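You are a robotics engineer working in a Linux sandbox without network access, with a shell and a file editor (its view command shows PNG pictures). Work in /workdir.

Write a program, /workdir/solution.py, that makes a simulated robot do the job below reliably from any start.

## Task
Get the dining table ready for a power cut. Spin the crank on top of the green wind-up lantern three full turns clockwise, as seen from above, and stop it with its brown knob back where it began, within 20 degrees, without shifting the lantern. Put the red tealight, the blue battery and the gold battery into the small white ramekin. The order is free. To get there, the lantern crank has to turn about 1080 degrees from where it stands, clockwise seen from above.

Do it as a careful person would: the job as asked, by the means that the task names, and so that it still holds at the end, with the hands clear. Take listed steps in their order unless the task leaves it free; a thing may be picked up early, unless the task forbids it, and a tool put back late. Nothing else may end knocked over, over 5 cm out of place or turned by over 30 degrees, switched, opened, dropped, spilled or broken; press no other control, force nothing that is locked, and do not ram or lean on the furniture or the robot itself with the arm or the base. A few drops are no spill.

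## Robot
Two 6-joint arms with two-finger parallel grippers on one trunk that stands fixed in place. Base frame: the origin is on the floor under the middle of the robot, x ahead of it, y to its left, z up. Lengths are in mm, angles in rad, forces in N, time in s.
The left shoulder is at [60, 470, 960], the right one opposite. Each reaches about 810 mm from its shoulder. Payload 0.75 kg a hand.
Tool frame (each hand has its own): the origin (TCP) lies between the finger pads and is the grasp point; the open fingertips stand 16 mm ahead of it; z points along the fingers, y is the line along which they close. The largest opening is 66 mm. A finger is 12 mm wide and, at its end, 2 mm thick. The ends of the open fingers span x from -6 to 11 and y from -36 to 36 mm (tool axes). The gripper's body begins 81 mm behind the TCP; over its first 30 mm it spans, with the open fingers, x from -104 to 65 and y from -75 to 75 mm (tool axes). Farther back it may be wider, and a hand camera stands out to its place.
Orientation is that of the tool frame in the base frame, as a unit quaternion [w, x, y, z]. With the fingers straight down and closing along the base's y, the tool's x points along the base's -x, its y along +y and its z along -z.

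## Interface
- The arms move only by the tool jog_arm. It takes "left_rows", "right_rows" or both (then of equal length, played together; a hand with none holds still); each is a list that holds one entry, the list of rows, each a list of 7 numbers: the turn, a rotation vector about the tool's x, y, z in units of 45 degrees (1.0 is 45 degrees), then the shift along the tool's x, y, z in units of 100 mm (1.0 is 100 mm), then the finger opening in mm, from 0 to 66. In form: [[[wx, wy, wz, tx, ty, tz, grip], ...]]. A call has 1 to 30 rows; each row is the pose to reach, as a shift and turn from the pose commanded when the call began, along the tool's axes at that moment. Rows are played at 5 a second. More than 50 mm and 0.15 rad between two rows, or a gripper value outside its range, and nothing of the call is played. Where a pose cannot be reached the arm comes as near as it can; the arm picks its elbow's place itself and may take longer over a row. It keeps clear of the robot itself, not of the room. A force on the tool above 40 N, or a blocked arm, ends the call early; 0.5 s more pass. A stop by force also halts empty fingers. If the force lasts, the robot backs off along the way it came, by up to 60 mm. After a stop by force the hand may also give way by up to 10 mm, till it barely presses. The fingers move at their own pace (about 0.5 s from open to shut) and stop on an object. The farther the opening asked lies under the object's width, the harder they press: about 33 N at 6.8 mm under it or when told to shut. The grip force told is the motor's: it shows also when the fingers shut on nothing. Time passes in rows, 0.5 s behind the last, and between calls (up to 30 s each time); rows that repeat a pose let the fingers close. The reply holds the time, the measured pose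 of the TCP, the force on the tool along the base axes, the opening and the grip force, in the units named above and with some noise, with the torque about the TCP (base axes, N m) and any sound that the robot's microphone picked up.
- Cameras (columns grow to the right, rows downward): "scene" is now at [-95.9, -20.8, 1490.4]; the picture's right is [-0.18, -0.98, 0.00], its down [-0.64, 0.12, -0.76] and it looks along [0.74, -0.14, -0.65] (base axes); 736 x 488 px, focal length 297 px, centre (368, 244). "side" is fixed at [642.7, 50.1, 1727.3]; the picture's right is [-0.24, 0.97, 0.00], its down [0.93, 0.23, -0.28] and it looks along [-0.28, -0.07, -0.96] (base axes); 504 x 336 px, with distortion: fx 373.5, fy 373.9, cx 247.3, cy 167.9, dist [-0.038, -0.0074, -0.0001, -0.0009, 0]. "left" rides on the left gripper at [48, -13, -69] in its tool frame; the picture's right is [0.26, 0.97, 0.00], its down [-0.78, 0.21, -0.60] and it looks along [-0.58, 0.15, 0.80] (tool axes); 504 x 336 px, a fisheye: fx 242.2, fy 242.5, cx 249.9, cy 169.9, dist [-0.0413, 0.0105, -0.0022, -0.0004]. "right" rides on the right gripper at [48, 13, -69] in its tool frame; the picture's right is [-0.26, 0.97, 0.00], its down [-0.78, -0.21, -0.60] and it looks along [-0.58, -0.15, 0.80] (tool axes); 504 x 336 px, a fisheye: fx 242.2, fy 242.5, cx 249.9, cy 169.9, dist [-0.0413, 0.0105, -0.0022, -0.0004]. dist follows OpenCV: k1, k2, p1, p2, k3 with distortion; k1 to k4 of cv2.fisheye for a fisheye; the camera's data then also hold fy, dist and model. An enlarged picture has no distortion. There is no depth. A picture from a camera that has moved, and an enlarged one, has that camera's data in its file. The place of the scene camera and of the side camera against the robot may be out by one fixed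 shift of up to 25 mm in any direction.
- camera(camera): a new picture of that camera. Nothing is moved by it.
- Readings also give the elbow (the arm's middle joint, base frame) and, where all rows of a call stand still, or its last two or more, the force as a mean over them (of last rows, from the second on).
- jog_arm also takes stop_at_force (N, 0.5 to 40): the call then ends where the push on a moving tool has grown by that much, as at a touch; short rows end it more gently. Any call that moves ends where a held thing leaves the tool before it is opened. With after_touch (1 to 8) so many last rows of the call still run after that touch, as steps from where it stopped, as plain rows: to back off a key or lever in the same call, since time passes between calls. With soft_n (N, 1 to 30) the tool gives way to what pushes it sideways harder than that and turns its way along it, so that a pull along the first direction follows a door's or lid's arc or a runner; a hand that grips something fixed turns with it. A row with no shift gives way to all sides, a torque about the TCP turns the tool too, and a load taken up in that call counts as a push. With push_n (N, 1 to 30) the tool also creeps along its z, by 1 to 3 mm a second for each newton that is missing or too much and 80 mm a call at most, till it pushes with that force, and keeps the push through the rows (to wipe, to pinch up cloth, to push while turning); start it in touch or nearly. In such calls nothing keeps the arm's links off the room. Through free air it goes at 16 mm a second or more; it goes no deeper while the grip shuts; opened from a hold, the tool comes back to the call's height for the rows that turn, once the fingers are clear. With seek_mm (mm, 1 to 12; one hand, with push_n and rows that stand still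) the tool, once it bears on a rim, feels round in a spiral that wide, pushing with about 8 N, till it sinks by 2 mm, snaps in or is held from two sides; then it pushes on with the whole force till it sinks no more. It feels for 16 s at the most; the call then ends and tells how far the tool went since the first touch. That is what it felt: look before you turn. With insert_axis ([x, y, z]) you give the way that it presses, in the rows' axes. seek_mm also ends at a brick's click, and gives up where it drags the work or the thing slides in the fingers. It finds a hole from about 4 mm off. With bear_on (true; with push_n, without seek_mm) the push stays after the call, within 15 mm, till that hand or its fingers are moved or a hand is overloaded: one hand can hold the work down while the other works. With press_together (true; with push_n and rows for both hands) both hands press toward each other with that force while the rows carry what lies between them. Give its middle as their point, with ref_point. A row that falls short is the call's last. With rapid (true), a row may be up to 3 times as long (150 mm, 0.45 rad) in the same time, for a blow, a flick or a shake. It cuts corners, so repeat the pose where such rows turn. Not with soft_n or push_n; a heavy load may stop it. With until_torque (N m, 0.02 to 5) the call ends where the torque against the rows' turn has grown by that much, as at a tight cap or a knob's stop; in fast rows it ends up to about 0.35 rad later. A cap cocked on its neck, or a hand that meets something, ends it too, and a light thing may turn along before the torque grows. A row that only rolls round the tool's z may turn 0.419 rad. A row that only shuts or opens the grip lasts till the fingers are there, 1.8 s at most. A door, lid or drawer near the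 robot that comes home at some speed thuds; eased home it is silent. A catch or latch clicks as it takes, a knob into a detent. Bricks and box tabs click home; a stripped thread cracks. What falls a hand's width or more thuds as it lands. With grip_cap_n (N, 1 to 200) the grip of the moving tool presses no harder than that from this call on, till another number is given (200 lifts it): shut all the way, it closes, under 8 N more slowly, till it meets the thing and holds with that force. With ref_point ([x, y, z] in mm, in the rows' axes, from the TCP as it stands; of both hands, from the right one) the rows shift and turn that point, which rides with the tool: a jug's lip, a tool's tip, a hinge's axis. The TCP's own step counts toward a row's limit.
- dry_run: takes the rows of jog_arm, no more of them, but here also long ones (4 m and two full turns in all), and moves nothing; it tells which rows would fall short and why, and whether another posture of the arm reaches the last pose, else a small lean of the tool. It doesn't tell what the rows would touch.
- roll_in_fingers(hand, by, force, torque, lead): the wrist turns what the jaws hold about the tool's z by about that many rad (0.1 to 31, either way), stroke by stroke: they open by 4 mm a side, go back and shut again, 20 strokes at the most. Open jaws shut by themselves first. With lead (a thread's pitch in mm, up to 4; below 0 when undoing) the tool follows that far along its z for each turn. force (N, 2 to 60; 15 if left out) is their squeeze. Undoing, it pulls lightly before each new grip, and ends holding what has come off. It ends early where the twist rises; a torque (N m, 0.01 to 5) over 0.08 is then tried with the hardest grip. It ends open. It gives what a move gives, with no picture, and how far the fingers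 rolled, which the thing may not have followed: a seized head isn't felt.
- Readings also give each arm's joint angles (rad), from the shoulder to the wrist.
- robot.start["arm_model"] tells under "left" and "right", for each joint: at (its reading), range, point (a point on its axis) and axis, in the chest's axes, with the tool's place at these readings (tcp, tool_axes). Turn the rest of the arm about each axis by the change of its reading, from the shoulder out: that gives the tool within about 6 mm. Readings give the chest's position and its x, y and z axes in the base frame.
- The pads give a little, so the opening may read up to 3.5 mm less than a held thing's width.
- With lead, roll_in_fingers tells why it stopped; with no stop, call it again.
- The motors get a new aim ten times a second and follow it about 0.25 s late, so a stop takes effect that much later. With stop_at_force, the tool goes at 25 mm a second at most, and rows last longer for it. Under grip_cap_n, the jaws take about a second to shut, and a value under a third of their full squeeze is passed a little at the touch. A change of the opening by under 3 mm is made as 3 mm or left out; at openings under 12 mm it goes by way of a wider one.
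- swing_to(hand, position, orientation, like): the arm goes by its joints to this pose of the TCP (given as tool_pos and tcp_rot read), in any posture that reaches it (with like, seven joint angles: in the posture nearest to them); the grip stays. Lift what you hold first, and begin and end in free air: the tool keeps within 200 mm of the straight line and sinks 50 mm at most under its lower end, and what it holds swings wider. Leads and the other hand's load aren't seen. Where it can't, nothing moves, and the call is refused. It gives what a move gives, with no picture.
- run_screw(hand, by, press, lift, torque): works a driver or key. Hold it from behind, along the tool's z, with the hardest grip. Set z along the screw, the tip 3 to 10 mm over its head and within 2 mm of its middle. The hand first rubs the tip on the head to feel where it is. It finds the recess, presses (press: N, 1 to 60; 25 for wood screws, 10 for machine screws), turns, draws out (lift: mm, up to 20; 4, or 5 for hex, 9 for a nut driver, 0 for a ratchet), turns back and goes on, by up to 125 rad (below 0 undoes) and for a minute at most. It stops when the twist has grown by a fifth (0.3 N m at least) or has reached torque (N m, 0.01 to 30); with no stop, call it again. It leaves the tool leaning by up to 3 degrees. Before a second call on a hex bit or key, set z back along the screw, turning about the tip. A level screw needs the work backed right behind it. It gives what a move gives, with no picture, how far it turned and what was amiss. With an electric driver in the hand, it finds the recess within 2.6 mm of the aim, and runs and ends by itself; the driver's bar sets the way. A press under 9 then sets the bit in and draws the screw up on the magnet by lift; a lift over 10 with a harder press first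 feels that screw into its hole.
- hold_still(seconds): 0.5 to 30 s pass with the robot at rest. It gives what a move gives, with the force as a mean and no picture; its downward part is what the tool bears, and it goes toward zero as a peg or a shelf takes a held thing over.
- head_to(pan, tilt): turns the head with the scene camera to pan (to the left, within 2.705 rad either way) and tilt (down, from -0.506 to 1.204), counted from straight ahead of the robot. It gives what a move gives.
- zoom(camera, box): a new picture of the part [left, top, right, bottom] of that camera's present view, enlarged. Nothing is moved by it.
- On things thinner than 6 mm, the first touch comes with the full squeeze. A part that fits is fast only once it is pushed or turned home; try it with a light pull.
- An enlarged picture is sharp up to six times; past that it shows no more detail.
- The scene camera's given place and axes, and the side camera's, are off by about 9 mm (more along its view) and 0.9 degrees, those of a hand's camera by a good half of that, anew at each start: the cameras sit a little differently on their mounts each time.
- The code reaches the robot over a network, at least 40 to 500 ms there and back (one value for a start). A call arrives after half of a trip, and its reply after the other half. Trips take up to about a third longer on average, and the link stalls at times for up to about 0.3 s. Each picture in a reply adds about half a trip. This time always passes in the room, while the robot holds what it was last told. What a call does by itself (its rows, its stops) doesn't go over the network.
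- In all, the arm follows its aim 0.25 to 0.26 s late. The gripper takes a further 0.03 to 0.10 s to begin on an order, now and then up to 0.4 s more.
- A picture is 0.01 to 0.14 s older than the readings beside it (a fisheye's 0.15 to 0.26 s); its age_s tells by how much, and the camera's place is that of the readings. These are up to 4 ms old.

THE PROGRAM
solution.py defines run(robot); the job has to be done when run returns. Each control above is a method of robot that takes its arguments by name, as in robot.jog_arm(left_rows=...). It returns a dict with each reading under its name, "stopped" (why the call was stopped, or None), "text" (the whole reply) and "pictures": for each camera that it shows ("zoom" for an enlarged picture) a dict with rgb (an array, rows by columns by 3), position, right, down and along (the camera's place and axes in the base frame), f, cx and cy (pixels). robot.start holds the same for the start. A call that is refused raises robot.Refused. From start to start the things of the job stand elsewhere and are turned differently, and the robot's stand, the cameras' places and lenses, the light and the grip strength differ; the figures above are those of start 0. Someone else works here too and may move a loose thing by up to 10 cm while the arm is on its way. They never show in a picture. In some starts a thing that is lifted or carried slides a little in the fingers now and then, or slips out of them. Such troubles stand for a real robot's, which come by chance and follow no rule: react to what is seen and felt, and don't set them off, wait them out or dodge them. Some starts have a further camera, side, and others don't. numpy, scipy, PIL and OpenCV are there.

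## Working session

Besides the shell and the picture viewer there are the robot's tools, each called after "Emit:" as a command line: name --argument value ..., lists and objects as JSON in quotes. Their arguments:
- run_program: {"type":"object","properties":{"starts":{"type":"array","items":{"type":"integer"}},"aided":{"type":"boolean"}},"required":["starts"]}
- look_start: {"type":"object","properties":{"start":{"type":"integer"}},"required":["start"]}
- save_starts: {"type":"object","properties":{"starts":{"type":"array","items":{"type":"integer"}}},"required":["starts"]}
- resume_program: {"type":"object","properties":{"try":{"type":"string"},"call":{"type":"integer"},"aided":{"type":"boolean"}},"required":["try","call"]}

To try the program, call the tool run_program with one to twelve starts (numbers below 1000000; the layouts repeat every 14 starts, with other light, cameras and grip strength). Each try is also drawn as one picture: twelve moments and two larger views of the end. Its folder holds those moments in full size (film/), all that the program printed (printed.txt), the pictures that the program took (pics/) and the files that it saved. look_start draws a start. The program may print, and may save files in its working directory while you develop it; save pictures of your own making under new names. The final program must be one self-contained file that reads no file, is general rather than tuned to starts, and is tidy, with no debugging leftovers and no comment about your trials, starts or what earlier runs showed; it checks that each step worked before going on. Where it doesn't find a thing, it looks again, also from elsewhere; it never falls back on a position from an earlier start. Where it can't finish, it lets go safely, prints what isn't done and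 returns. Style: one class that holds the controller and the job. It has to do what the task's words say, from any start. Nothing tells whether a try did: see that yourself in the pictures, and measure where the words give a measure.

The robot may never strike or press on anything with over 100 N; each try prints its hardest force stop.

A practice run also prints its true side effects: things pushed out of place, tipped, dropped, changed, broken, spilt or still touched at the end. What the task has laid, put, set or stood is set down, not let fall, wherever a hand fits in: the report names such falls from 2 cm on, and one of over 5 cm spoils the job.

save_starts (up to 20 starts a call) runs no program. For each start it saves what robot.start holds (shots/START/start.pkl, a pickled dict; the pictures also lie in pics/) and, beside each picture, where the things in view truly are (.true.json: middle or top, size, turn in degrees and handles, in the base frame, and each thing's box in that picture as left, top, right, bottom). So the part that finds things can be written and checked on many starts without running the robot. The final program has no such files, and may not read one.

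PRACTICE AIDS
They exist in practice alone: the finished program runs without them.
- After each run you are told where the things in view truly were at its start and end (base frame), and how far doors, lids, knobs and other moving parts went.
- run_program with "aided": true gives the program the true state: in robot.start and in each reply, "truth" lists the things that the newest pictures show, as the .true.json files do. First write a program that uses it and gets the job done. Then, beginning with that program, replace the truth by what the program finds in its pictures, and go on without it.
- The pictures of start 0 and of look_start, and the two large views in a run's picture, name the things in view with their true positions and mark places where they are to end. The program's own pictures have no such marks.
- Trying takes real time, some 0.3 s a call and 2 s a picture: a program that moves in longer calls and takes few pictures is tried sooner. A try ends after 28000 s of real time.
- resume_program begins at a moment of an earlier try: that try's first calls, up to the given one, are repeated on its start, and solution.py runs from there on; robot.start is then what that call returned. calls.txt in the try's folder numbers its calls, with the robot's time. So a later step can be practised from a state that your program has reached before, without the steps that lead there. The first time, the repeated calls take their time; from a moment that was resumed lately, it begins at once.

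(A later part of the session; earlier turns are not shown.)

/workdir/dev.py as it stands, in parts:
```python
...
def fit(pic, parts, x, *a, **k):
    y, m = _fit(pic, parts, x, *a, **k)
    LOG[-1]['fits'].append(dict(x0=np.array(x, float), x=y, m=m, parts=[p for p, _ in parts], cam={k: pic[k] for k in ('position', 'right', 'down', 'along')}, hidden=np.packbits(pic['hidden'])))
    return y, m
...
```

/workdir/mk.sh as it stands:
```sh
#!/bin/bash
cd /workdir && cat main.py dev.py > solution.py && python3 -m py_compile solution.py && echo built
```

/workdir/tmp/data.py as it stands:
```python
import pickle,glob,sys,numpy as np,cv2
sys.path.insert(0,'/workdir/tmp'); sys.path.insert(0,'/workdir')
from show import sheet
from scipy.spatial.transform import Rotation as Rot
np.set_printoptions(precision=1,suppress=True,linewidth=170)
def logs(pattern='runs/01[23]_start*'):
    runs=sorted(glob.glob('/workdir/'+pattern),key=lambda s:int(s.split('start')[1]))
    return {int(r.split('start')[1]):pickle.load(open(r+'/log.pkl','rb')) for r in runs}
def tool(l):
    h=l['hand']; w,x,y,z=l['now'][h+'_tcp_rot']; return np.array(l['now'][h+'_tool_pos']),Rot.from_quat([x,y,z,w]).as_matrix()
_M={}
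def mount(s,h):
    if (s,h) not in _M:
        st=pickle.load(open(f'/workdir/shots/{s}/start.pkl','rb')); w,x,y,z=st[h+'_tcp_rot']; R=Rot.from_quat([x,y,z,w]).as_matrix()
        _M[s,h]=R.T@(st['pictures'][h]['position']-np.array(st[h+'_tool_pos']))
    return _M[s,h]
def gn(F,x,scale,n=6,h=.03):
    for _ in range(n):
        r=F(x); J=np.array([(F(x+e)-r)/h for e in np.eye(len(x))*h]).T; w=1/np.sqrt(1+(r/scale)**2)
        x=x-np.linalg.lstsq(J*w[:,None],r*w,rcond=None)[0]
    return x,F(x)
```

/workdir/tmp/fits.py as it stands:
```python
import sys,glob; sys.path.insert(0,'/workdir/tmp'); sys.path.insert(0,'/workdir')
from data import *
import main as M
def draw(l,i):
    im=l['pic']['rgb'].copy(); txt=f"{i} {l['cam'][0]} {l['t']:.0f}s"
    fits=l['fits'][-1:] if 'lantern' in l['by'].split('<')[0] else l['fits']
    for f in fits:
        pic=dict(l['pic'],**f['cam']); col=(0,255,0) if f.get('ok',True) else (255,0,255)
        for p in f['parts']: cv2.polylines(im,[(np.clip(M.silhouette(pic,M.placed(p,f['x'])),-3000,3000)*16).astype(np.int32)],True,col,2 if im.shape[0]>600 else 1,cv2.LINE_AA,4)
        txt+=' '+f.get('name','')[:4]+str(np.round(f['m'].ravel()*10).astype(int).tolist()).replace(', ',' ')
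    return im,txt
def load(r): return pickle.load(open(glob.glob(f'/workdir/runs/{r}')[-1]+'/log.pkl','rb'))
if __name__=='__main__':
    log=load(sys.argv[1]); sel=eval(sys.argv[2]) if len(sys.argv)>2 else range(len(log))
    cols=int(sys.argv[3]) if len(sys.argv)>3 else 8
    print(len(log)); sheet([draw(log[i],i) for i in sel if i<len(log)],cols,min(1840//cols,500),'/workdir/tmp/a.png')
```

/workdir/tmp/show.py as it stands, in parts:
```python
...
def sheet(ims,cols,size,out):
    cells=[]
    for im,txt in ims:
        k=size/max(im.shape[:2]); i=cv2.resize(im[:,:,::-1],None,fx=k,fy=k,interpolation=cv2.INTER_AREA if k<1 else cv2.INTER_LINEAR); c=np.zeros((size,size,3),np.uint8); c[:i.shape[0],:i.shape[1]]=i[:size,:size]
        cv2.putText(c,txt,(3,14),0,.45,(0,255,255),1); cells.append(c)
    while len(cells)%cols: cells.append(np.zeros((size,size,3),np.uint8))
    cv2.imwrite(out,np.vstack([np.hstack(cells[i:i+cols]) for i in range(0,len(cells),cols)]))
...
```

View /workdir/tmp/a.png

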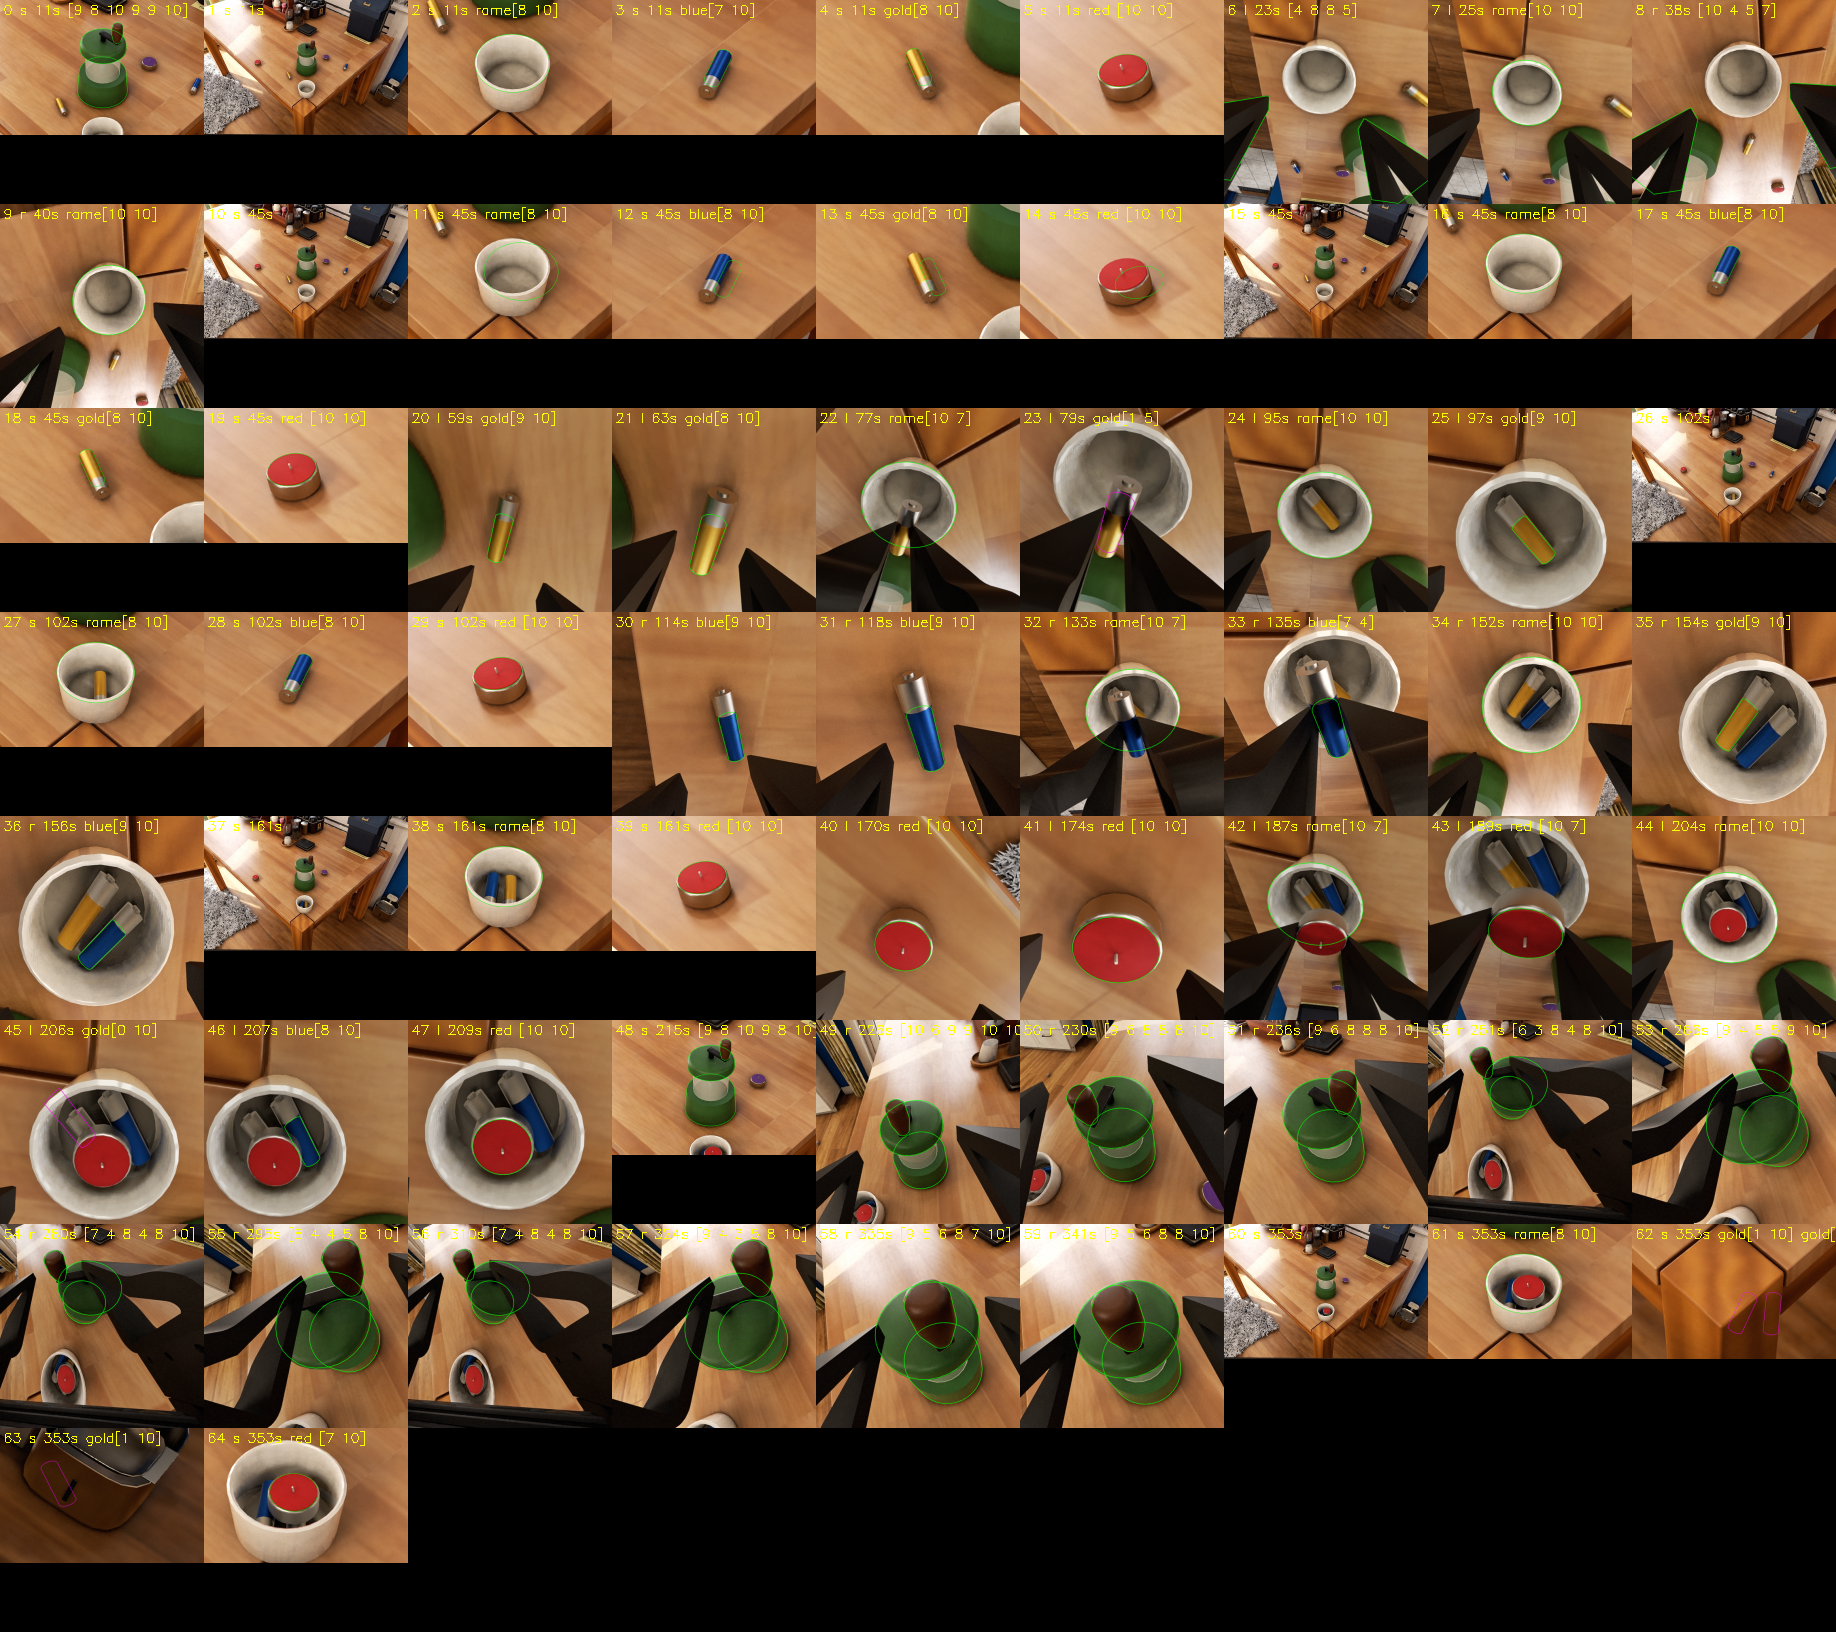

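View /workdir/runs/025_start2/film.png

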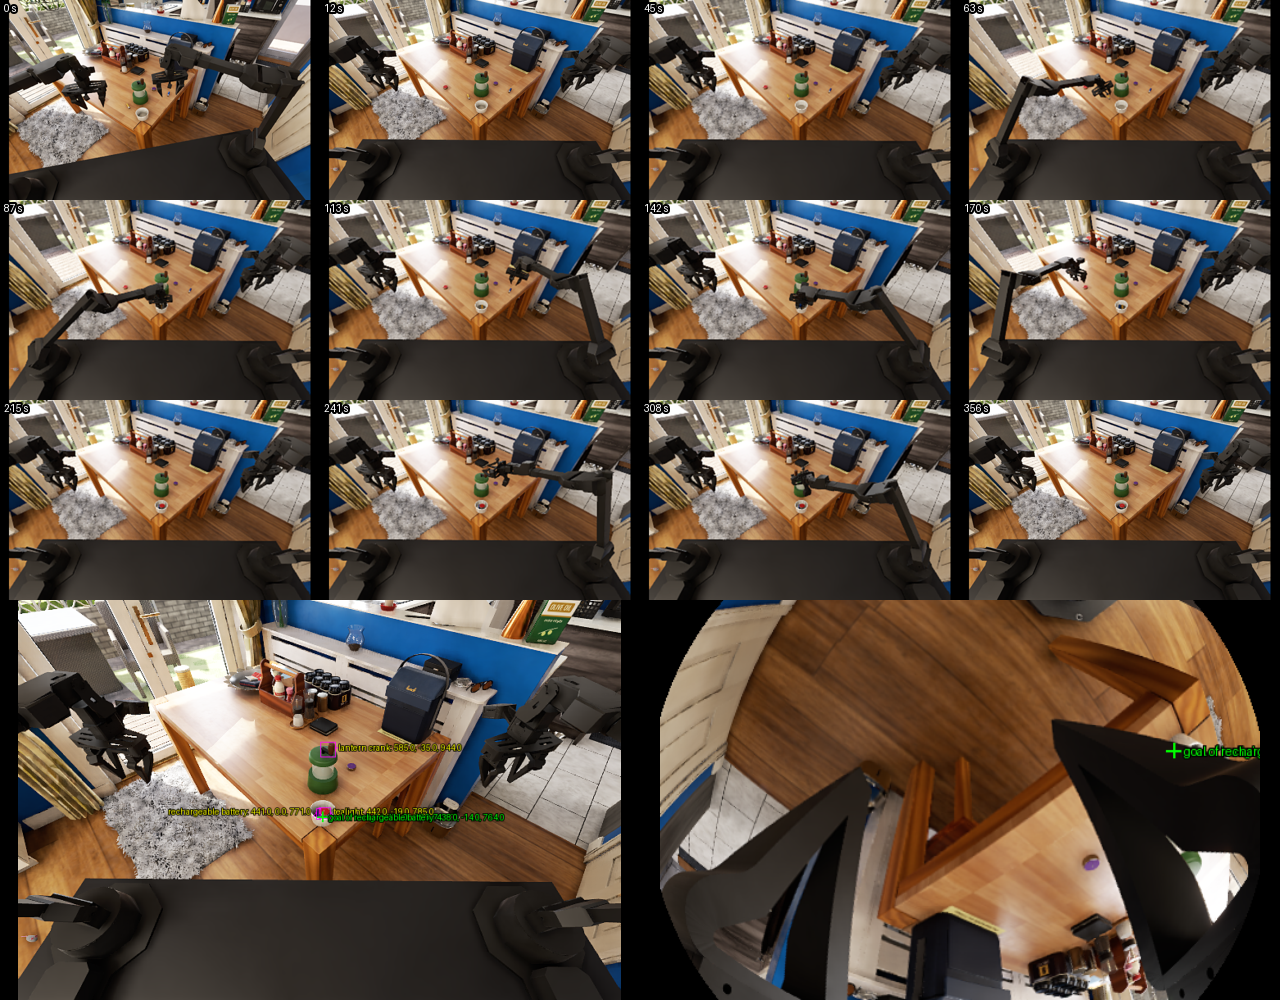

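```bash
cd /workdir && sed -i "s/x0=np.array(x, float), x=y, m=m/x0=np.array(x, float), x=y.copy(), m=m/" dev.py && ./mk.sh
```

```text
built
```

Emit:
run_program --starts '[0,1,3,4,5,6,7,8,9,10,11,12]' --aided true

```text
start 0: the program ran to its end; ended at 329 s after 209 calls; force stops 0; side effects: none; picture: runs/026_start0/film.png
truly, at the start (base frame, mm): lantern crank middle [586.0, -107.0, 944.0], turned to 0.0 degrees (shut 0.0, open 360.0); tealight middle [647.0, 199.0, 767.0], turned 102.0 degrees; ramekin top [438.0, -85.0, 764.0], turned -135.0 degrees; rechargeable battery middle [531.0, -230.0, 767.0], turned 134.0 degrees; rechargeable battery middle [555.0, 153.0, 767.0], turned 115.0 degrees; ramekin middle [438.0, -85.0, 783.0], turned -135.0 degrees; wind-up lantern middle [608.0, -85.0, 835.0], turned -135.0 degrees
truly, at the end (base frame, mm): lantern crank middle [587.0, -108.0, 944.0], turned to 1077.4 degrees (shut 0.0, open 360.0); tealight middle [443.0, -92.0, 785.0], turned 62.0 degrees; ramekin top [437.0, -83.0, 764.0], turned -135.0 degrees; rechargeable battery middle [434.0, -76.0, 771.0], turned 160.0 degrees; rechargeable battery middle [436.0, -99.0, 771.0], turned 175.0 degrees
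truly, parts that move: lantern crank turns from 0 (shut) to 360 (open) degrees: 0 at the start, 0 to 1077.4 on the way, 1077.4 at the end; salt mill top turns from 0 (shut) to 360 (open) degrees: 0 at the start, 0 to 0 on the way, 0 at the end; wallet flap turns from 0 (shut) to 175 (open) degrees: -0 at the start, -0 to -0 on the way, -0 at the end
shift [8,1,-1] table [757,759,756] mnt [5,-1,-4] [2,-4,3]
Trouble: the left hand doesn't see the gold battery
gold l d [7,-3,1] looks 2 tilt [-10,0] w13 mid [2,0,10] rel [0,-8,12] tilt [-14,-21] in [4,-17,0,172]
blue r d [-7,1,-2] looks 2 tilt [0,0] w13 mid [-3,0,11] rel [3,6,4] tilt [-5,7] in [0,-16,0,175] [-5,6,1,159]
red  l d [9,-3,2] looks 2 tilt [-25,0] w36 mid [2,0,11] rel [6,-8,20] tilt [-25,0] in [0,-16,0,175] [-5,6,1,159] [7,-11,12,35]
(-0)>108(114)>288(284)>468(475)>648(643)>828(836)>1008(1003)>1075(1080)
Done.

start 1: the program ran to its end; ended at 310 s after 189 calls; force stops 0; side effects: none; picture: runs/026_start1/film.png
truly, at the start (base frame, mm): lantern crank middle [586.0, -36.0, 944.0], turned to 0.0 degrees (shut 0.0, open 360.0); tealight middle [648.0, 117.0, 767.0], turned 156.0 degrees; ramekin top [438.0, -14.0, 764.0], turned -135.0 degrees; rechargeable battery middle [534.0, -118.0, 767.0], turned -74.0 degrees; rechargeable battery middle [424.0, 67.0, 767.0], turned 54.0 degrees; ramekin middle [438.0, -14.0, 783.0], turned -135.0 degrees; wind-up lantern middle [608.0, -14.0, 835.0], turned -135.0 degrees
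truly, at the end (base frame, mm): lantern crank middle [588.0, -38.0, 944.0], turned to 1075.4 degrees (shut 0.0, open 360.0); tealight middle [442.0, -23.0, 785.0], turned 124.0 degrees; ramekin top [437.0, -15.0, 764.0], turned -136.0 degrees; rechargeable battery middle [429.0, -11.0, 771.0], turned -110.0 degrees; rechargeable battery middle [453.0, -17.0, 771.0], turned 82.0 degrees
truly, parts that move: lantern crank turns from 0 (shut) to 360 (open) degrees: 0 at the start, 0 to 1075.4 on the way, 1075.4 at the end; salt mill top turns from 0 (shut) to 360 (open) degrees: 0 at the start, 0 to 0 on the way, 0 at the end; wallet flap turns from 0 (shut) to 175 (open) degrees: -0 at the start, -0 to -0 on the way, -0 at the end
shift [-4,-6,-9] table [757,757,758] mnt [-7,-3,4] [-10,-3,6]
gold l d [-2,-4,-1] looks 2 tilt [-15,4] w12 mid [-3,0,11] rel [5,-4,7] tilt [-10,7] in [12,3,0,79]
blue r d [1,2,1] looks 2 tilt [15,4] w13 mid [1,-2,9] rel [-9,3,9] tilt [10,-7] in [16,-1,0,81] [-9,2,2,-111]
red  l d [-3,-2,-1] looks 2 tilt [-30,0] w36 mid [1,1,11] rel [4,-8,20] tilt [-20,0] in [16,-1,0,81] [-10,4,4,-109] [6,-9,11,31]
(0)>104(112)>284(281)>464(471)>644(639)>824(828)>1004(1001)>1075(1077)
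Done.

start 3: the program ran to its end; ended at 809 s after 475 calls; force stops 1, the hardest at 40 N; side effects: cell on the floor; cell was dropped, not set down; picture: runs/026_start3/film.png
truly, at the start (base frame, mm): lantern crank middle [551.0, -71.0, 944.0], turned to 0.0 degrees (shut 0.0, open 360.0); tealight middle [533.0, 188.0, 767.0], turned -39.0 degrees; ramekin top [403.0, -49.0, 764.0], turned -135.0 degrees; rechargeable battery middle [482.0, -207.0, 767.0], turned 14.0 degrees; rechargeable battery middle [433.0, 61.0, 767.0], turned 142.0 degrees; ramekin middle [403.0, -49.0, 783.0], turned -135.0 degrees; wind-up lantern middle [573.0, -49.0, 835.0], turned -135.0 degrees
truly, at the end (base frame, mm): lantern crank middle [551.0, -72.0, 944.0], turned to 1079.4 degrees (shut 0.0, open 360.0); tealight middle [399.0, -49.0, 781.0], turned -66.0 degrees; ramekin top [403.0, -48.0, 764.0], turned -135.0 degrees; rechargeable battery middle [408.0, -56.0, 771.0], turned 46.0 degrees; rechargeable battery middle [270.0, 410.0, 7.0], turned 168.0 degrees
truly, parts that move: lantern crank turns from 0 (shut) to 360 (open) degrees: 0 at the start, 0 to 1079.4 on the way, 1079.4 at the end; wallet flap turns from 0 (shut) to 175 (open) degrees: -0 at the start, -0 to -0 on the way, -0 at the end; salt mill top turns from 0 (shut) to 360 (open) degrees: 0 at the start, 0 to 0 on the way, 0 at the end; lunch bag flap turns from 0 (shut) to 140 (open) degrees: -0 at the start, -0 to -0 on the way, -0 at the end; lunch bag strap turns from 0 (shut) to 90 (open) degrees: -8 at the start, -8 to -8 on the way, -8 at the end
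Trouble: the right fingers don't show clearly
Trouble: the right fingers don't show clearly
Trouble: the right fingers don't show clearly
Trouble: the right fingers don't show clearly
shift [15,11,-5] table [763,764,762] mnt [0,-2,-5] [8,4,-5]
Trouble: the right hand doesn't see the blue battery
blue r d [-2,2,-3] looks 2 tilt [0,0] w12 mid [3,1,7] rel [5,-5,3] tilt [0,-7] in [5,-7,4,49]
gold l d [21,2,6] looks 2 tilt [-5,0] Trouble: the left arm stopped: stopped in row 5 (left hand): the held thing left the tool; the commanded pose is now the measured one
gold l d [24,-1,-14] looks 3 tilt [-15,-4] Trouble: the left arm stopped: stopped in row 1 (left hand): the force on the tool passed its limit at 40 N (the readings are from after the stop); the commanded pose is now the measured one
Trouble: the gold battery isn't seen
Trouble: the gold battery isn't seen
Trouble: the gold battery isn't seen
red  l d [6,2,-1] looks 2 tilt [-10,0] w36 mid [3,0,16] rel [1,-1,19] tilt [-15,0] in [5,-7,4,49] [-4,0,7,60]
(-0)>105(99)>285(281)>465(461)>645(637)>824(820)>1005(1000)>1075(1073)>1082(1081)
Not done: the gold battery isn't in the ramekin

start 4: the program ran to its end; ended at 314 s after 197 calls; force stops 0; side effects: none; picture: runs/026_start4/film.png
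truly, at the start (base frame, mm): lantern crank middle [622.0, -1.0, 944.0], turned to 0.0 degrees (shut 0.0, open 360.0); tealight middle [552.0, 134.0, 767.0], turned 58.0 degrees; ramekin top [474.0, 21.0, 764.0], turned -135.0 degrees; rechargeable battery middle [538.0, -98.0, 767.0], turned -96.0 degrees; rechargeable battery middle [595.0, 263.0, 767.0], turned 80.0 degrees; ramekin middle [474.0, 21.0, 783.0], turned -135.0 degrees; wind-up lantern middle [643.0, 21.0, 835.0], turned -135.0 degrees
truly, at the end (base frame, mm): lantern crank middle [621.0, -1.0, 944.0], turned to 1079.2 degrees (shut 0.0, open 360.0); tealight middle [488.0, 16.0, 780.0], turned 51.0 degrees; ramekin top [473.0, 21.0, 764.0], turned -135.0 degrees; rechargeable battery middle [476.0, 16.0, 771.0], turned -92.0 degrees; rechargeable battery middle [459.0, 23.0, 771.0], turned 79.0 degrees
truly, parts that move: lantern crank turns from 0 (shut) to 360 (open) degrees: 0 at the start, 0 to 1079.2 on the way, 1079.2 at the end; wallet flap turns from 0 (shut) to 175 (open) degrees: -0 at the start, -0 to -0 on the way, -0 at the end; salt mill top turns from 0 (shut) to 360 (open) degrees: 0 at the start, 0 to 0 on the way, 0 at the end
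shift [-8,-11,7] table [762,760,763] mnt [-1,5,3] [4,3,4]
blue r d [4,1,-1] looks 2 tilt [-15,0] w14 mid [1,-1,10] rel [4,1,10] tilt [-19,-7] in [2,-6,2,-89]
gold l d [-7,-2,-3] looks 2 tilt [-5,4] w13 mid [-3,1,11] rel [-4,-1,21] tilt [-15,0] in [1,-5,1,-94] [-13,2,0,78]
red  l d [-6,5,-3] looks 2 tilt [-10,0] w36 mid [1,0,11] rel [6,-1,17] tilt [-9,0] in [2,-6,0,-94] [-13,1,0,78] [6,-3,18,40]
(-0)>181(178)>361(370)>540(539)>721(725)>900(896)>1075(1081)
Done.

start 5: the program ran to its end; ended at 483 s after 321 calls; force stops 1, the hardest at 44 N; side effects: cell is still touched; picture: runs/026_start5/film.png
truly, at the start (base frame, mm): lantern crank middle [551.0, -1.0, 944.0], turned to 0.0 degrees (shut 0.0, open 360.0); tealight middle [489.0, 113.0, 767.0], turned 176.0 degrees; ramekin top [403.0, 21.0, 764.0], turned -135.0 degrees; rechargeable battery middle [540.0, -199.0, 767.0], turned -82.0 degrees; rechargeable battery middle [502.0, 195.0, 767.0], turned -94.0 degrees; ramekin middle [403.0, 21.0, 783.0], turned -135.0 degrees; wind-up lantern middle [573.0, 21.0, 835.0], turned -135.0 degrees
truly, at the end (base frame, mm): lantern crank middle [552.0, -2.0, 944.0], turned to 1073.9 degrees (shut 0.0, open 360.0); tealight middle [400.0, 15.0, 785.0], turned 152.0 degrees; ramekin top [403.0, 21.0, 764.0], turned -135.0 degrees; rechargeable battery middle [305.0, -410.0, 1063.0], turned -166.0 degrees; rechargeable battery middle [410.0, 21.0, 771.0], turned -140.0 degrees
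truly, parts that move: lantern crank turns from 0 (shut) to 360 (open) degrees: 0 at the start, 0 to 1073.9 on the way, 1073.9 at the end; salt mill top turns from 0 (shut) to 360 (open) degrees: 0 at the start, 0 to 0 on the way, 0 at the end; wallet flap turns from 0 (shut) to 175 (open) degrees: -0 at the start, -0 to -0 on the way, -0 at the end; pepper mill top turns from 0 (shut) to 360 (open) degrees: 0 at the start, 0 to 0 on the way, 0 at the end; lunch bag flap turns from 0 (shut) to 140 (open) degrees: -0 at the start, -0 to -0 on the way, -0 at the end; lunch bag strap turns from 0 (shut) to 90 (open) degrees: -8 at the start, -8 to -8 on the way, -8 at the end
shift [2,8,2] table [757,764,750] mnt [-2,-4,-3] [5,1,7]
blue r d [0,8,-10] looks 2 tilt [-5,0] Trouble: the right arm stopped: stopped in row 1 (right hand): the force on the tool passed its limit at 44 N (the readings are from after the stop); the commanded pose is now the measured one
Trouble: the blue battery isn't seen
Trouble: the blue battery isn't seen
Trouble: the blue battery isn't seen
Trouble: the blue battery isn't seen
gold l d [-2,-4,7] looks 2 tilt [0,0] w13 mid [-1,0,11] rel [6,-6,3] tilt [0,7] in [7,-1,0,-140]
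red  l d [85,18,7] looks 6 tilt [25,0] w36 mid [1,1,10] rel [-3,-7,20] tilt [15,0] in [7,-1,0,-140] [-2,-7,13,57]
(-0)>184(183)>364(367)>544(544)>724(728)>904(902)>1075(1075)
Not done: the blue battery isn't in the ramekin

start 6: the program ran to its end; ended at 446 s after 257 calls; force stops 0; side effects: none; picture: runs/026_start6/film.png
truly, at the start (base frame, mm): lantern crank middle [551.0, -71.0, 944.0], turned to 0.0 degrees (shut 0.0, open 360.0); tealight middle [597.0, 109.0, 767.0], turned 118.0 degrees; ramekin top [403.0, -49.0, 764.0], turned -135.0 degrees; rechargeable battery middle [552.0, -160.0, 767.0], turned 153.0 degrees; rechargeable battery middle [535.0, 190.0, 767.0], turned -132.0 degrees; ramekin middle [403.0, -49.0, 783.0], turned -135.0 degrees; wind-up lantern middle [573.0, -49.0, 835.0], turned -135.0 degrees
truly, at the end (base frame, mm): lantern crank middle [552.0, -73.0, 944.0], turned to 1075.4 degrees (shut 0.0, open 360.0); tealight middle [407.0, -51.0, 785.0], turned 107.0 degrees; ramekin top [403.0, -49.0, 764.0], turned -135.0 degrees; rechargeable battery middle [412.0, -36.0, 771.0], turned 147.0 degrees; rechargeable battery middle [399.0, -55.0, 771.0], turned 152.0 degrees
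truly, parts that move: lantern crank turns from 0 (shut) to 360 (open) degrees: 0 at the start, 0 to 1075.4 on the way, 1075.4 at the end; wallet flap turns from 0 (shut) to 175 (open) degrees: -0 at the start, -0 to -0 on the way, -0 at the end; salt mill top turns from 0 (shut) to 360 (open) degrees: 0 at the start, 0 to 0 on the way, 0 at the end
Trouble: the left fingers don't show clearly
Trouble: the left fingers don't show clearly
Trouble: the left fingers don't show clearly
shift [-20,-6,3] table [759,761,757] mnt [5,2,-9] [-2,1,7]
gold l d [6,-12,3] looks 2 tilt [-5,0] w13 mid [-6,0,12] rel [0,-7,7] tilt [-10,-7] in [0,-9,0,150]
blue r d [-3,7,-2] looks 2 tilt [14,20] w13 mid [1,-1,15] rel [6,10,9] tilt [10,14] in [-4,-6,0,153] [6,13,4,147]
red  l d [1,-13,1] looks 2 tilt [-20,0] w36 mid [3,0,10] rel [4,-3,19] tilt [-20,0] in [-4,-6,0,153] [6,13,4,147] [6,-2,11,63]
(-0)>104(104)>284(284)>464(465)>644(645)>824(826)>1004(1001)>1075(1078)
Done.

start 7: the program ran to its end; ended at 349 s after 187 calls; force stops 0; side effects: none; picture: runs/026_start7/film.png
truly, at the start (base frame, mm): lantern crank middle [551.0, -1.0, 944.0], turned to 0.0 degrees (shut 0.0, open 360.0); tealight middle [581.0, 153.0, 767.0], turned -126.0 degrees; ramekin top [403.0, 21.0, 764.0], turned -135.0 degrees; rechargeable battery middle [465.0, -129.0, 767.0], turned 102.0 degrees; rechargeable battery middle [444.0, 83.0, 767.0], turned -29.0 degrees; ramekin middle [403.0, 21.0, 783.0], turned -135.0 degrees; wind-up lantern middle [573.0, 21.0, 835.0], turned -135.0 degrees
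truly, at the end (base frame, mm): lantern crank middle [550.0, -1.0, 944.0], turned to 1079.4 degrees (shut 0.0, open 360.0); tealight middle [399.0, 17.0, 785.0], turned -137.0 degrees; ramekin top [403.0, 21.0, 764.0], turned -135.0 degrees; rechargeable battery middle [413.0, 24.0, 771.0], turned 119.0 degrees; rechargeable battery middle [402.0, 16.0, 771.0], turned -61.0 degrees
truly, parts that move: lantern crank turns from 0 (shut) to 360 (open) degrees: 0 at the start, 0 to 1079.4 on the way, 1079.4 at the end; salt mill top turns from 0 (shut) to 360 (open) degrees: 0 at the start, 0 to 0 on the way, 0 at the end; wallet flap turns from 0 (shut) to 175 (open) degrees: -0 at the start, -0 to -0 on the way, -0 at the end
shift [-14,8,-4] table [763,765,761] mnt [-1,-5,-5] [-1,4,-1]
blue r d [-6,0,-3] looks 2 tilt [-5,0] w13 mid [3,0,11] rel [8,5,3] tilt [-10,-7] in [7,2,5,120]
gold l d [4,9,3] looks 2 tilt [-15,-12] w13 mid [5,0,13] rel [-2,-6,16] tilt [-10,7] in [13,0,0,121] [-6,4,0,120]
red  l d [1,12,1] looks 2 tilt [-15,-7] w36 mid [2,0,15] rel [-4,-4,16] tilt [-10,-7] in [13,0,0,121] [-6,4,0,120] [-2,-5,12,45]
(0)>183(182)>363(371)>543(542)>723(732)>903(902)>1075(1080)
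Done.

start 8: the program ran to its end; ended at 342 s after 199 calls; force stops 0; side effects: none; picture: runs/026_start8/film.png
truly, at the start (base frame, mm): lantern crank middle [551.0, -71.0, 944.0], turned to 0.0 degrees (shut 0.0, open 360.0); tealight middle [525.0, 94.0, 767.0], turned -131.0 degrees; ramekin top [403.0, -49.0, 764.0], turned -135.0 degrees; rechargeable battery middle [622.0, -249.0, 767.0], turned -149.0 degrees; rechargeable battery middle [459.0, 104.0, 767.0], turned -152.0 degrees; ramekin middle [403.0, -49.0, 783.0], turned -135.0 degrees; wind-up lantern middle [573.0, -49.0, 835.0], turned -135.0 degrees
truly, at the end (base frame, mm): lantern crank middle [553.0, -74.0, 944.0], turned to 1074.1 degrees (shut 0.0, open 360.0); tealight middle [407.0, -53.0, 785.0], turned -162.0 degrees; ramekin top [403.0, -49.0, 764.0], turned -135.0 degrees; rechargeable battery middle [395.0, -44.0, 771.0], turned -117.0 degrees; rechargeable battery middle [413.0, -55.0, 771.0], turned -112.0 degrees
truly, parts that move: lantern crank turns from 0 (shut) to 360 (open) degrees: 0 at the start, 0 to 1074.1 on the way, 1074.1 at the end; lunch bag flap turns from 0 (shut) to 140 (open) degrees: -0 at the start, -0 to -0 on the way, -0 at the end; wallet flap turns from 0 (shut) to 175 (open) degrees: -0 at the start, -0 to -0 on the way, -0 at the end; lunch bag strap turns from 0 (shut) to 90 (open) degrees: -8 at the start, -8 to -8 on the way, -8 at the end; salt mill top turns from 0 (shut) to 360 (open) degrees: 0 at the start, 0 to 0 on the way, 0 at the end
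shift [-2,13,9] table [759,760,758] mnt [2,0,-1] [-2,-3,-4]
gold l d [-19,-80,1] looks 6 tilt [-10,4] w12 mid [1,1,9] rel [6,-4,5] tilt [-10,7] in [8,-7,0,-110]
blue r d [5,7,-4] looks 2 tilt [-10,0] w13 mid [4,-1,10] rel [-8,6,7] tilt [-15,14] in [12,-4,0,-114] [-7,7,0,-120]
red  l d [-1,7,0] looks 2 tilt [-10,0] w36 mid [3,1,11] rel [4,-3,17] tilt [-15,0] in [12,-4,0,-114] [-10,6,5,-118] [5,-5,11,33]
(0)>104(108)>284(280)>464(470)>644(641)>824(832)>1004(1000)>1075(1076)
Done.

start 9: the program ran to its end; ended at 211 s after 142 calls; force stops 0; side effects: none; picture: runs/026_start9/film.png
truly, at the start (base frame, mm): lantern crank middle [586.0, 35.0, 944.0], turned to 0.0 degrees (shut 0.0, open 360.0); tealight middle [595.0, 235.0, 767.0], turned 70.0 degrees; ramekin top [438.0, 57.0, 764.0], turned -135.0 degrees; rechargeable battery middle [514.0, -66.0, 767.0], turned 175.0 degrees; rechargeable battery middle [487.0, 168.0, 767.0], turned -156.0 degrees; ramekin middle [438.0, 57.0, 783.0], turned -135.0 degrees; wind-up lantern middle [608.0, 57.0, 835.0], turned -135.0 degrees
truly, at the end (base frame, mm): lantern crank middle [586.0, 35.0, 944.0], turned to 0.0 degrees (shut 0.0, open 360.0); tealight middle [595.0, 235.0, 767.0], turned 70.0 degrees; ramekin top [438.0, 57.0, 764.0], turned -135.0 degrees; rechargeable battery middle [514.0, -66.0, 767.0], turned 175.0 degrees; rechargeable battery middle [487.0, 168.0, 767.0], turned -156.0 degrees
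truly, parts that move: lantern crank turns from 0 (shut) to 360 (open) degrees: 0 at the start, 0 to 0 on the way, 0 at the end
Trouble: the right fingers don't show clearly
Trouble: the right fingers don't show clearly
Trouble: the right fingers don't show clearly
Trouble: the right fingers don't show clearly
Trouble: the right fingers don't show clearly
Not done: the blue battery isn't in the ramekin; the gold battery isn't in the ramekin; the red tealight isn't in the ramekin; the crank doesn't stand at three full turns

start 10: the program ran to its end; ended at 1080 s after 766 calls; force stops 0; side effects: none; picture: runs/026_start10/film.png
truly, at the start (base frame, mm): lantern crank middle [586.0, -107.0, 944.0], turned to 0.0 degrees (shut 0.0, open 360.0); tealight middle [609.0, 131.0, 767.0], turned 51.0 degrees; ramekin top [438.0, -85.0, 764.0], turned -135.0 degrees; rechargeable battery middle [552.0, -204.0, 767.0], turned 35.0 degrees; rechargeable battery middle [457.0, 27.0, 767.0], turned 115.0 degrees; ramekin middle [438.0, -85.0, 783.0], turned -135.0 degrees; wind-up lantern middle [608.0, -85.0, 835.0], turned -135.0 degrees
truly, at the end (base frame, mm): lantern crank middle [586.0, -107.0, 944.0], turned to 1080.4 degrees (shut 0.0, open 360.0); tealight middle [453.0, -94.0, 782.0], turned 39.0 degrees; ramekin top [438.0, -85.0, 764.0], turned -135.0 degrees; rechargeable battery middle [446.0, -87.0, 771.0], turned 58.0 degrees; rechargeable battery middle [505.0, -31.0, 767.0], turned 127.0 degrees
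truly, parts that move: lantern crank turns from 0 (shut) to 360 (open) degrees: 0 at the start, 0 to 1080.4 on the way, 1080.4 at the end; salt mill top turns from 0 (shut) to 360 (open) degrees: 0 at the start, 0 to 0 on the way, 0 at the end; wallet flap turns from 0 (shut) to 175 (open) degrees: -0 at the start, -0 to -0 on the way, -0 at the end; lunch bag flap turns from 0 (shut) to 140 (open) degrees: -0 at the start, -0 to -0 on the way, -0 at the end; lunch bag strap turns from 0 (shut) to 90 (open) degrees: -8 at the start, -8 to -8 on the way, -8 at the end
shift [-13,-23,-11] table [762,761,763] mnt [3,3,-5] [3,3,-2]
gold l d [42,-64,-1] looks 6 tilt [-35,-8] Trouble: the left hand doesn't see the ramekin
w13 mid [2,0,13] rel [61,48,-3] tilt [-35,-8] gold l d [-5,-4,-2] looks 4 tilt [-35,-8] Trouble: the left hand doesn't see the ramekin
w13 mid [2,0,13] rel [61,49,-5] tilt [-34,-8] gold l d [-5,-4,-1] looks 2 tilt [-35,-4] Trouble: the left hand doesn't see the ramekin
w12 mid [2,0,13] rel [60,49,-5] tilt [-35,-4] gold l d [-5,-5,-2] looks 2 tilt [-35,-8] Trouble: the left hand doesn't see the ramekin
w12 mid [2,0,13] rel [60,49,-5] tilt [-34,-8] gold l d [-4,-5,-2] looks 2 tilt [-35,-8] Trouble: the left hand doesn't see the ramekin
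w12 mid [2,0,13] rel [61,50,-5] tilt [-35,-8] blue r d [7,-1,-1] looks 2 tilt [10,-4] Trouble: the right arm can't reach its goal
w12 mid [2,0,11] rel [121,-119,-4] tilt [10,-4] blue r d [8,-1,0] looks 2 tilt [10,-4] Trouble: the right arm can't reach its goal
w12 mid [2,0,11] rel [120,-121,-4] tilt [10,-4] blue r d [8,-1,0] looks 2 tilt [10,-4] Trouble: the right arm can't reach its goal
w12 mid [2,0,11] rel [121,-122,-2] tilt [10,-4] blue r d [8,-1,-1] looks 2 tilt [10,-4] Trouble: the right arm can't reach its goal
w12 mid [2,0,11] rel [118,-125,-4] tilt [10,-4] blue r d [9,2,0] looks 2 tilt [-15,8] w13 mid [5,0,10] rel [6,-3,3] tilt [-10,-7] in [7,-3,6,58]
red  l d [-5,-5,-1] looks 2 tilt [-25,0] w36 mid [3,0,10] rel [6,-4,22] tilt [-30,0] Trouble: the red tealight doesn't show in the ramekin
Trouble: the red tealight isn't seen
Trouble: the red tealight isn't seen
Trouble: the red tealight isn't seen
Trouble: the red tealight isn't seen
(0)>110(103)>290(293)>470(465)>650(651)>830(826)>1010(1011)>1075(1069)>1086(1082)
gold l d [-6,-4,-2] looks 2 tilt [-30,-4] Trouble: the left hand doesn't reach into the ramekin
w12 mid [3,0,13] rel [-124,38,-9] tilt [-30,-4] gold l d [-4,-4,0] looks 2 tilt [-35,-8] Trouble: the left hand doesn't see the ramekin
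w13 mid [2,0,13] rel [62,50,-5] tilt [-34,-8] gold l d [-5,-4,2] looks 2 tilt [-30,-4] Trouble: the left hand doesn't see the ramekin
w12 mid [2,0,12] rel [61,52,-1] tilt [-30,-4] Trouble: the gold battery doesn't stay in its place
gold l d [-4,-5,1] looks 4 tilt [-30,-8] Trouble: the left hand doesn't see the ramekin
w13 mid [2,0,13] rel [61,50,-3] tilt [-29,-8] Not done: the gold battery isn't in the ramekin; the red tealight isn't in the ramekin

start 11: the program ran to its end; ended at 553 s after 397 calls; force stops 0; side effects: none; picture: runs/026_start11/film.png
truly, at the start (base frame, mm): lantern crank middle [586.0, -36.0, 944.0], turned to 0.0 degrees (shut 0.0, open 360.0); tealight middle [537.0, 152.0, 767.0], turned 61.0 degrees; ramekin top [438.0, -14.0, 764.0], turned -135.0 degrees; rechargeable battery middle [540.0, -172.0, 767.0], turned 108.0 degrees; rechargeable battery middle [554.0, 87.0, 767.0], turned -161.0 degrees; ramekin middle [438.0, -14.0, 783.0], turned -135.0 degrees; wind-up lantern middle [608.0, -14.0, 835.0], turned -135.0 degrees
truly, at the end (base frame, mm): lantern crank middle [585.0, -35.0, 944.0], turned to 1081.4 degrees (shut 0.0, open 360.0); tealight middle [440.0, -20.0, 785.0], turned 39.0 degrees; ramekin top [438.0, -14.0, 764.0], turned -135.0 degrees; rechargeable battery middle [447.0, -10.0, 771.0], turned 128.0 degrees; rechargeable battery middle [427.0, -24.0, 771.0], turned 136.0 degrees
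truly, parts that move: lantern crank turns from 0 (shut) to 360 (open) degrees: 0 at the start, 0 to 1081.4 on the way, 1081.4 at the end; wallet flap turns from 0 (shut) to 175 (open) degrees: -0 at the start, -0 to -0 on the way, -0 at the end; salt mill top turns from 0 (shut) to 360 (open) degrees: 0 at the start, 0 to 0 on the way, 0 at the end; lunch bag flap turns from 0 (shut) to 140 (open) degrees: -0 at the start, -0 to -0 on the way, -0 at the end; lunch bag strap turns from 0 (shut) to 90 (open) degrees: -8 at the start, -8 to -8 on the way, -8 at the end
Trouble: the right fingers don't show clearly
Trouble: the right fingers don't show clearly
Trouble: the right fingers don't show clearly
shift [15,-3,-9] table [761,760,761] mnt [-11,0,3] [4,1,-2]
blue r d [-1,4,-1] looks 2 tilt [0,0] Trouble: the right arm stopped: stopped in row 6 (right hand): the held thing left the tool; the commanded pose is now the measured one
blue r d [0,4,-1] looks 2 tilt [0,0] w12 mid [4,1,7] rel [6,2,5] tilt [0,-7] in [5,3,6,129]
gold l d [2,0,1] looks 2 tilt [-5,-16] Trouble: the left arm stopped: stopped in row 7 (left hand): the held thing left the tool; the commanded pose is now the measured one
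gold l d [12,-5,4] looks 6 tilt [-5,0] Trouble: the fingers missed the gold battery
gold l d [2,1,0] looks 2 tilt [-9,-24] w13 mid [2,0,14] rel [-8,-3,16] tilt [-15,7] in [8,5,2,128] [-10,-12,0,135]
red  l d [1,-2,0] looks 2 tilt [-10,0] w37 mid [1,0,9] rel [4,-4,20] tilt [-10,0] in [8,5,2,128] [-10,-12,0,135] [2,-7,11,64]
(-0)>105(102)>285(290)>465(460)>645(649)>825(820)>1005(1007)>1075(1072)>1083(1083)
Trouble: the gold battery isn't seen
Not done: the gold battery isn't in the ramekin

start 12: the program ran to its end; ended at 123 s after 108 calls; force stops 0; side effects: none; picture: runs/026_start12/film.png
truly, at the start (base frame, mm): lantern crank middle [586.0, -107.0, 944.0], turned to 0.0 degrees (shut 0.0, open 360.0); tealight middle [549.0, 120.0, 767.0], turned 123.0 degrees; ramekin top [438.0, -85.0, 764.0], turned -135.0 degrees; rechargeable battery middle [619.0, -195.0, 767.0], turned 44.0 degrees; rechargeable battery middle [515.0, -11.0, 767.0], turned -44.0 degrees; ramekin middle [438.0, -85.0, 783.0], turned -135.0 degrees; wind-up lantern middle [608.0, -85.0, 835.0], turned -135.0 degrees
truly, at the end (base frame, mm): lantern crank middle [586.0, -107.0, 944.0], turned to 0.0 degrees (shut 0.0, open 360.0); tealight middle [549.0, 120.0, 767.0], turned 123.0 degrees; ramekin top [438.0, -85.0, 764.0], turned -135.0 degrees; rechargeable battery middle [619.0, -195.0, 767.0], turned 44.0 degrees; rechargeable battery middle [515.0, -11.0, 767.0], turned -44.0 degrees
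truly, parts that move: lantern crank turns from 0 (shut) to 360 (open) degrees: 0 at the start, 0 to 0 on the way, 0 at the end
Trouble: the left fingers don't show clearly
Trouble: the left fingers don't show clearly
Trouble: the left fingers don't show clearly
Trouble: the left fingers don't show clearly
Trouble: the left fingers don't show clearly
Not done: the blue battery isn't in the ramekin; the gold battery isn't in the ramekin; the red tealight isn't in the ramekin; the crank doesn't stand at three full turns
```

```bash
cd /workdir && cat > tmp/t2.py <<'E'
from fits import *
ims=[]
for s in (0,1,3,4,5,6,7,8,9,10,11,12):
    log=load(f'026_start{s}')
    c=[(i,l) for i,l in enumerate(log) if 'calibrate_camera' in l['by']]
    for h in 'lr':
        i,l=[(i,l) for i,l in c if l['cam'][0]==h][-1] if any(l['cam'][0]==h for i,l in c) else c[0]
        im,t=draw(l,s); ims.append((im,t))
sheet(ims,8,225,'/workdir/tmp/a.png')
E
cd tmp && python3 t2.py; cd ..; grep -n -i -B4 -A2 "passed\|stop" runs/026_start5/calls.txt | cut -c1-260 | head -30; head -3 runs/026_start5/calls.txt | cut -c1-300
```

```text
1 1.1 s hold_still
2 1.9 s swing_to
3 5.5 s jog_arm
```

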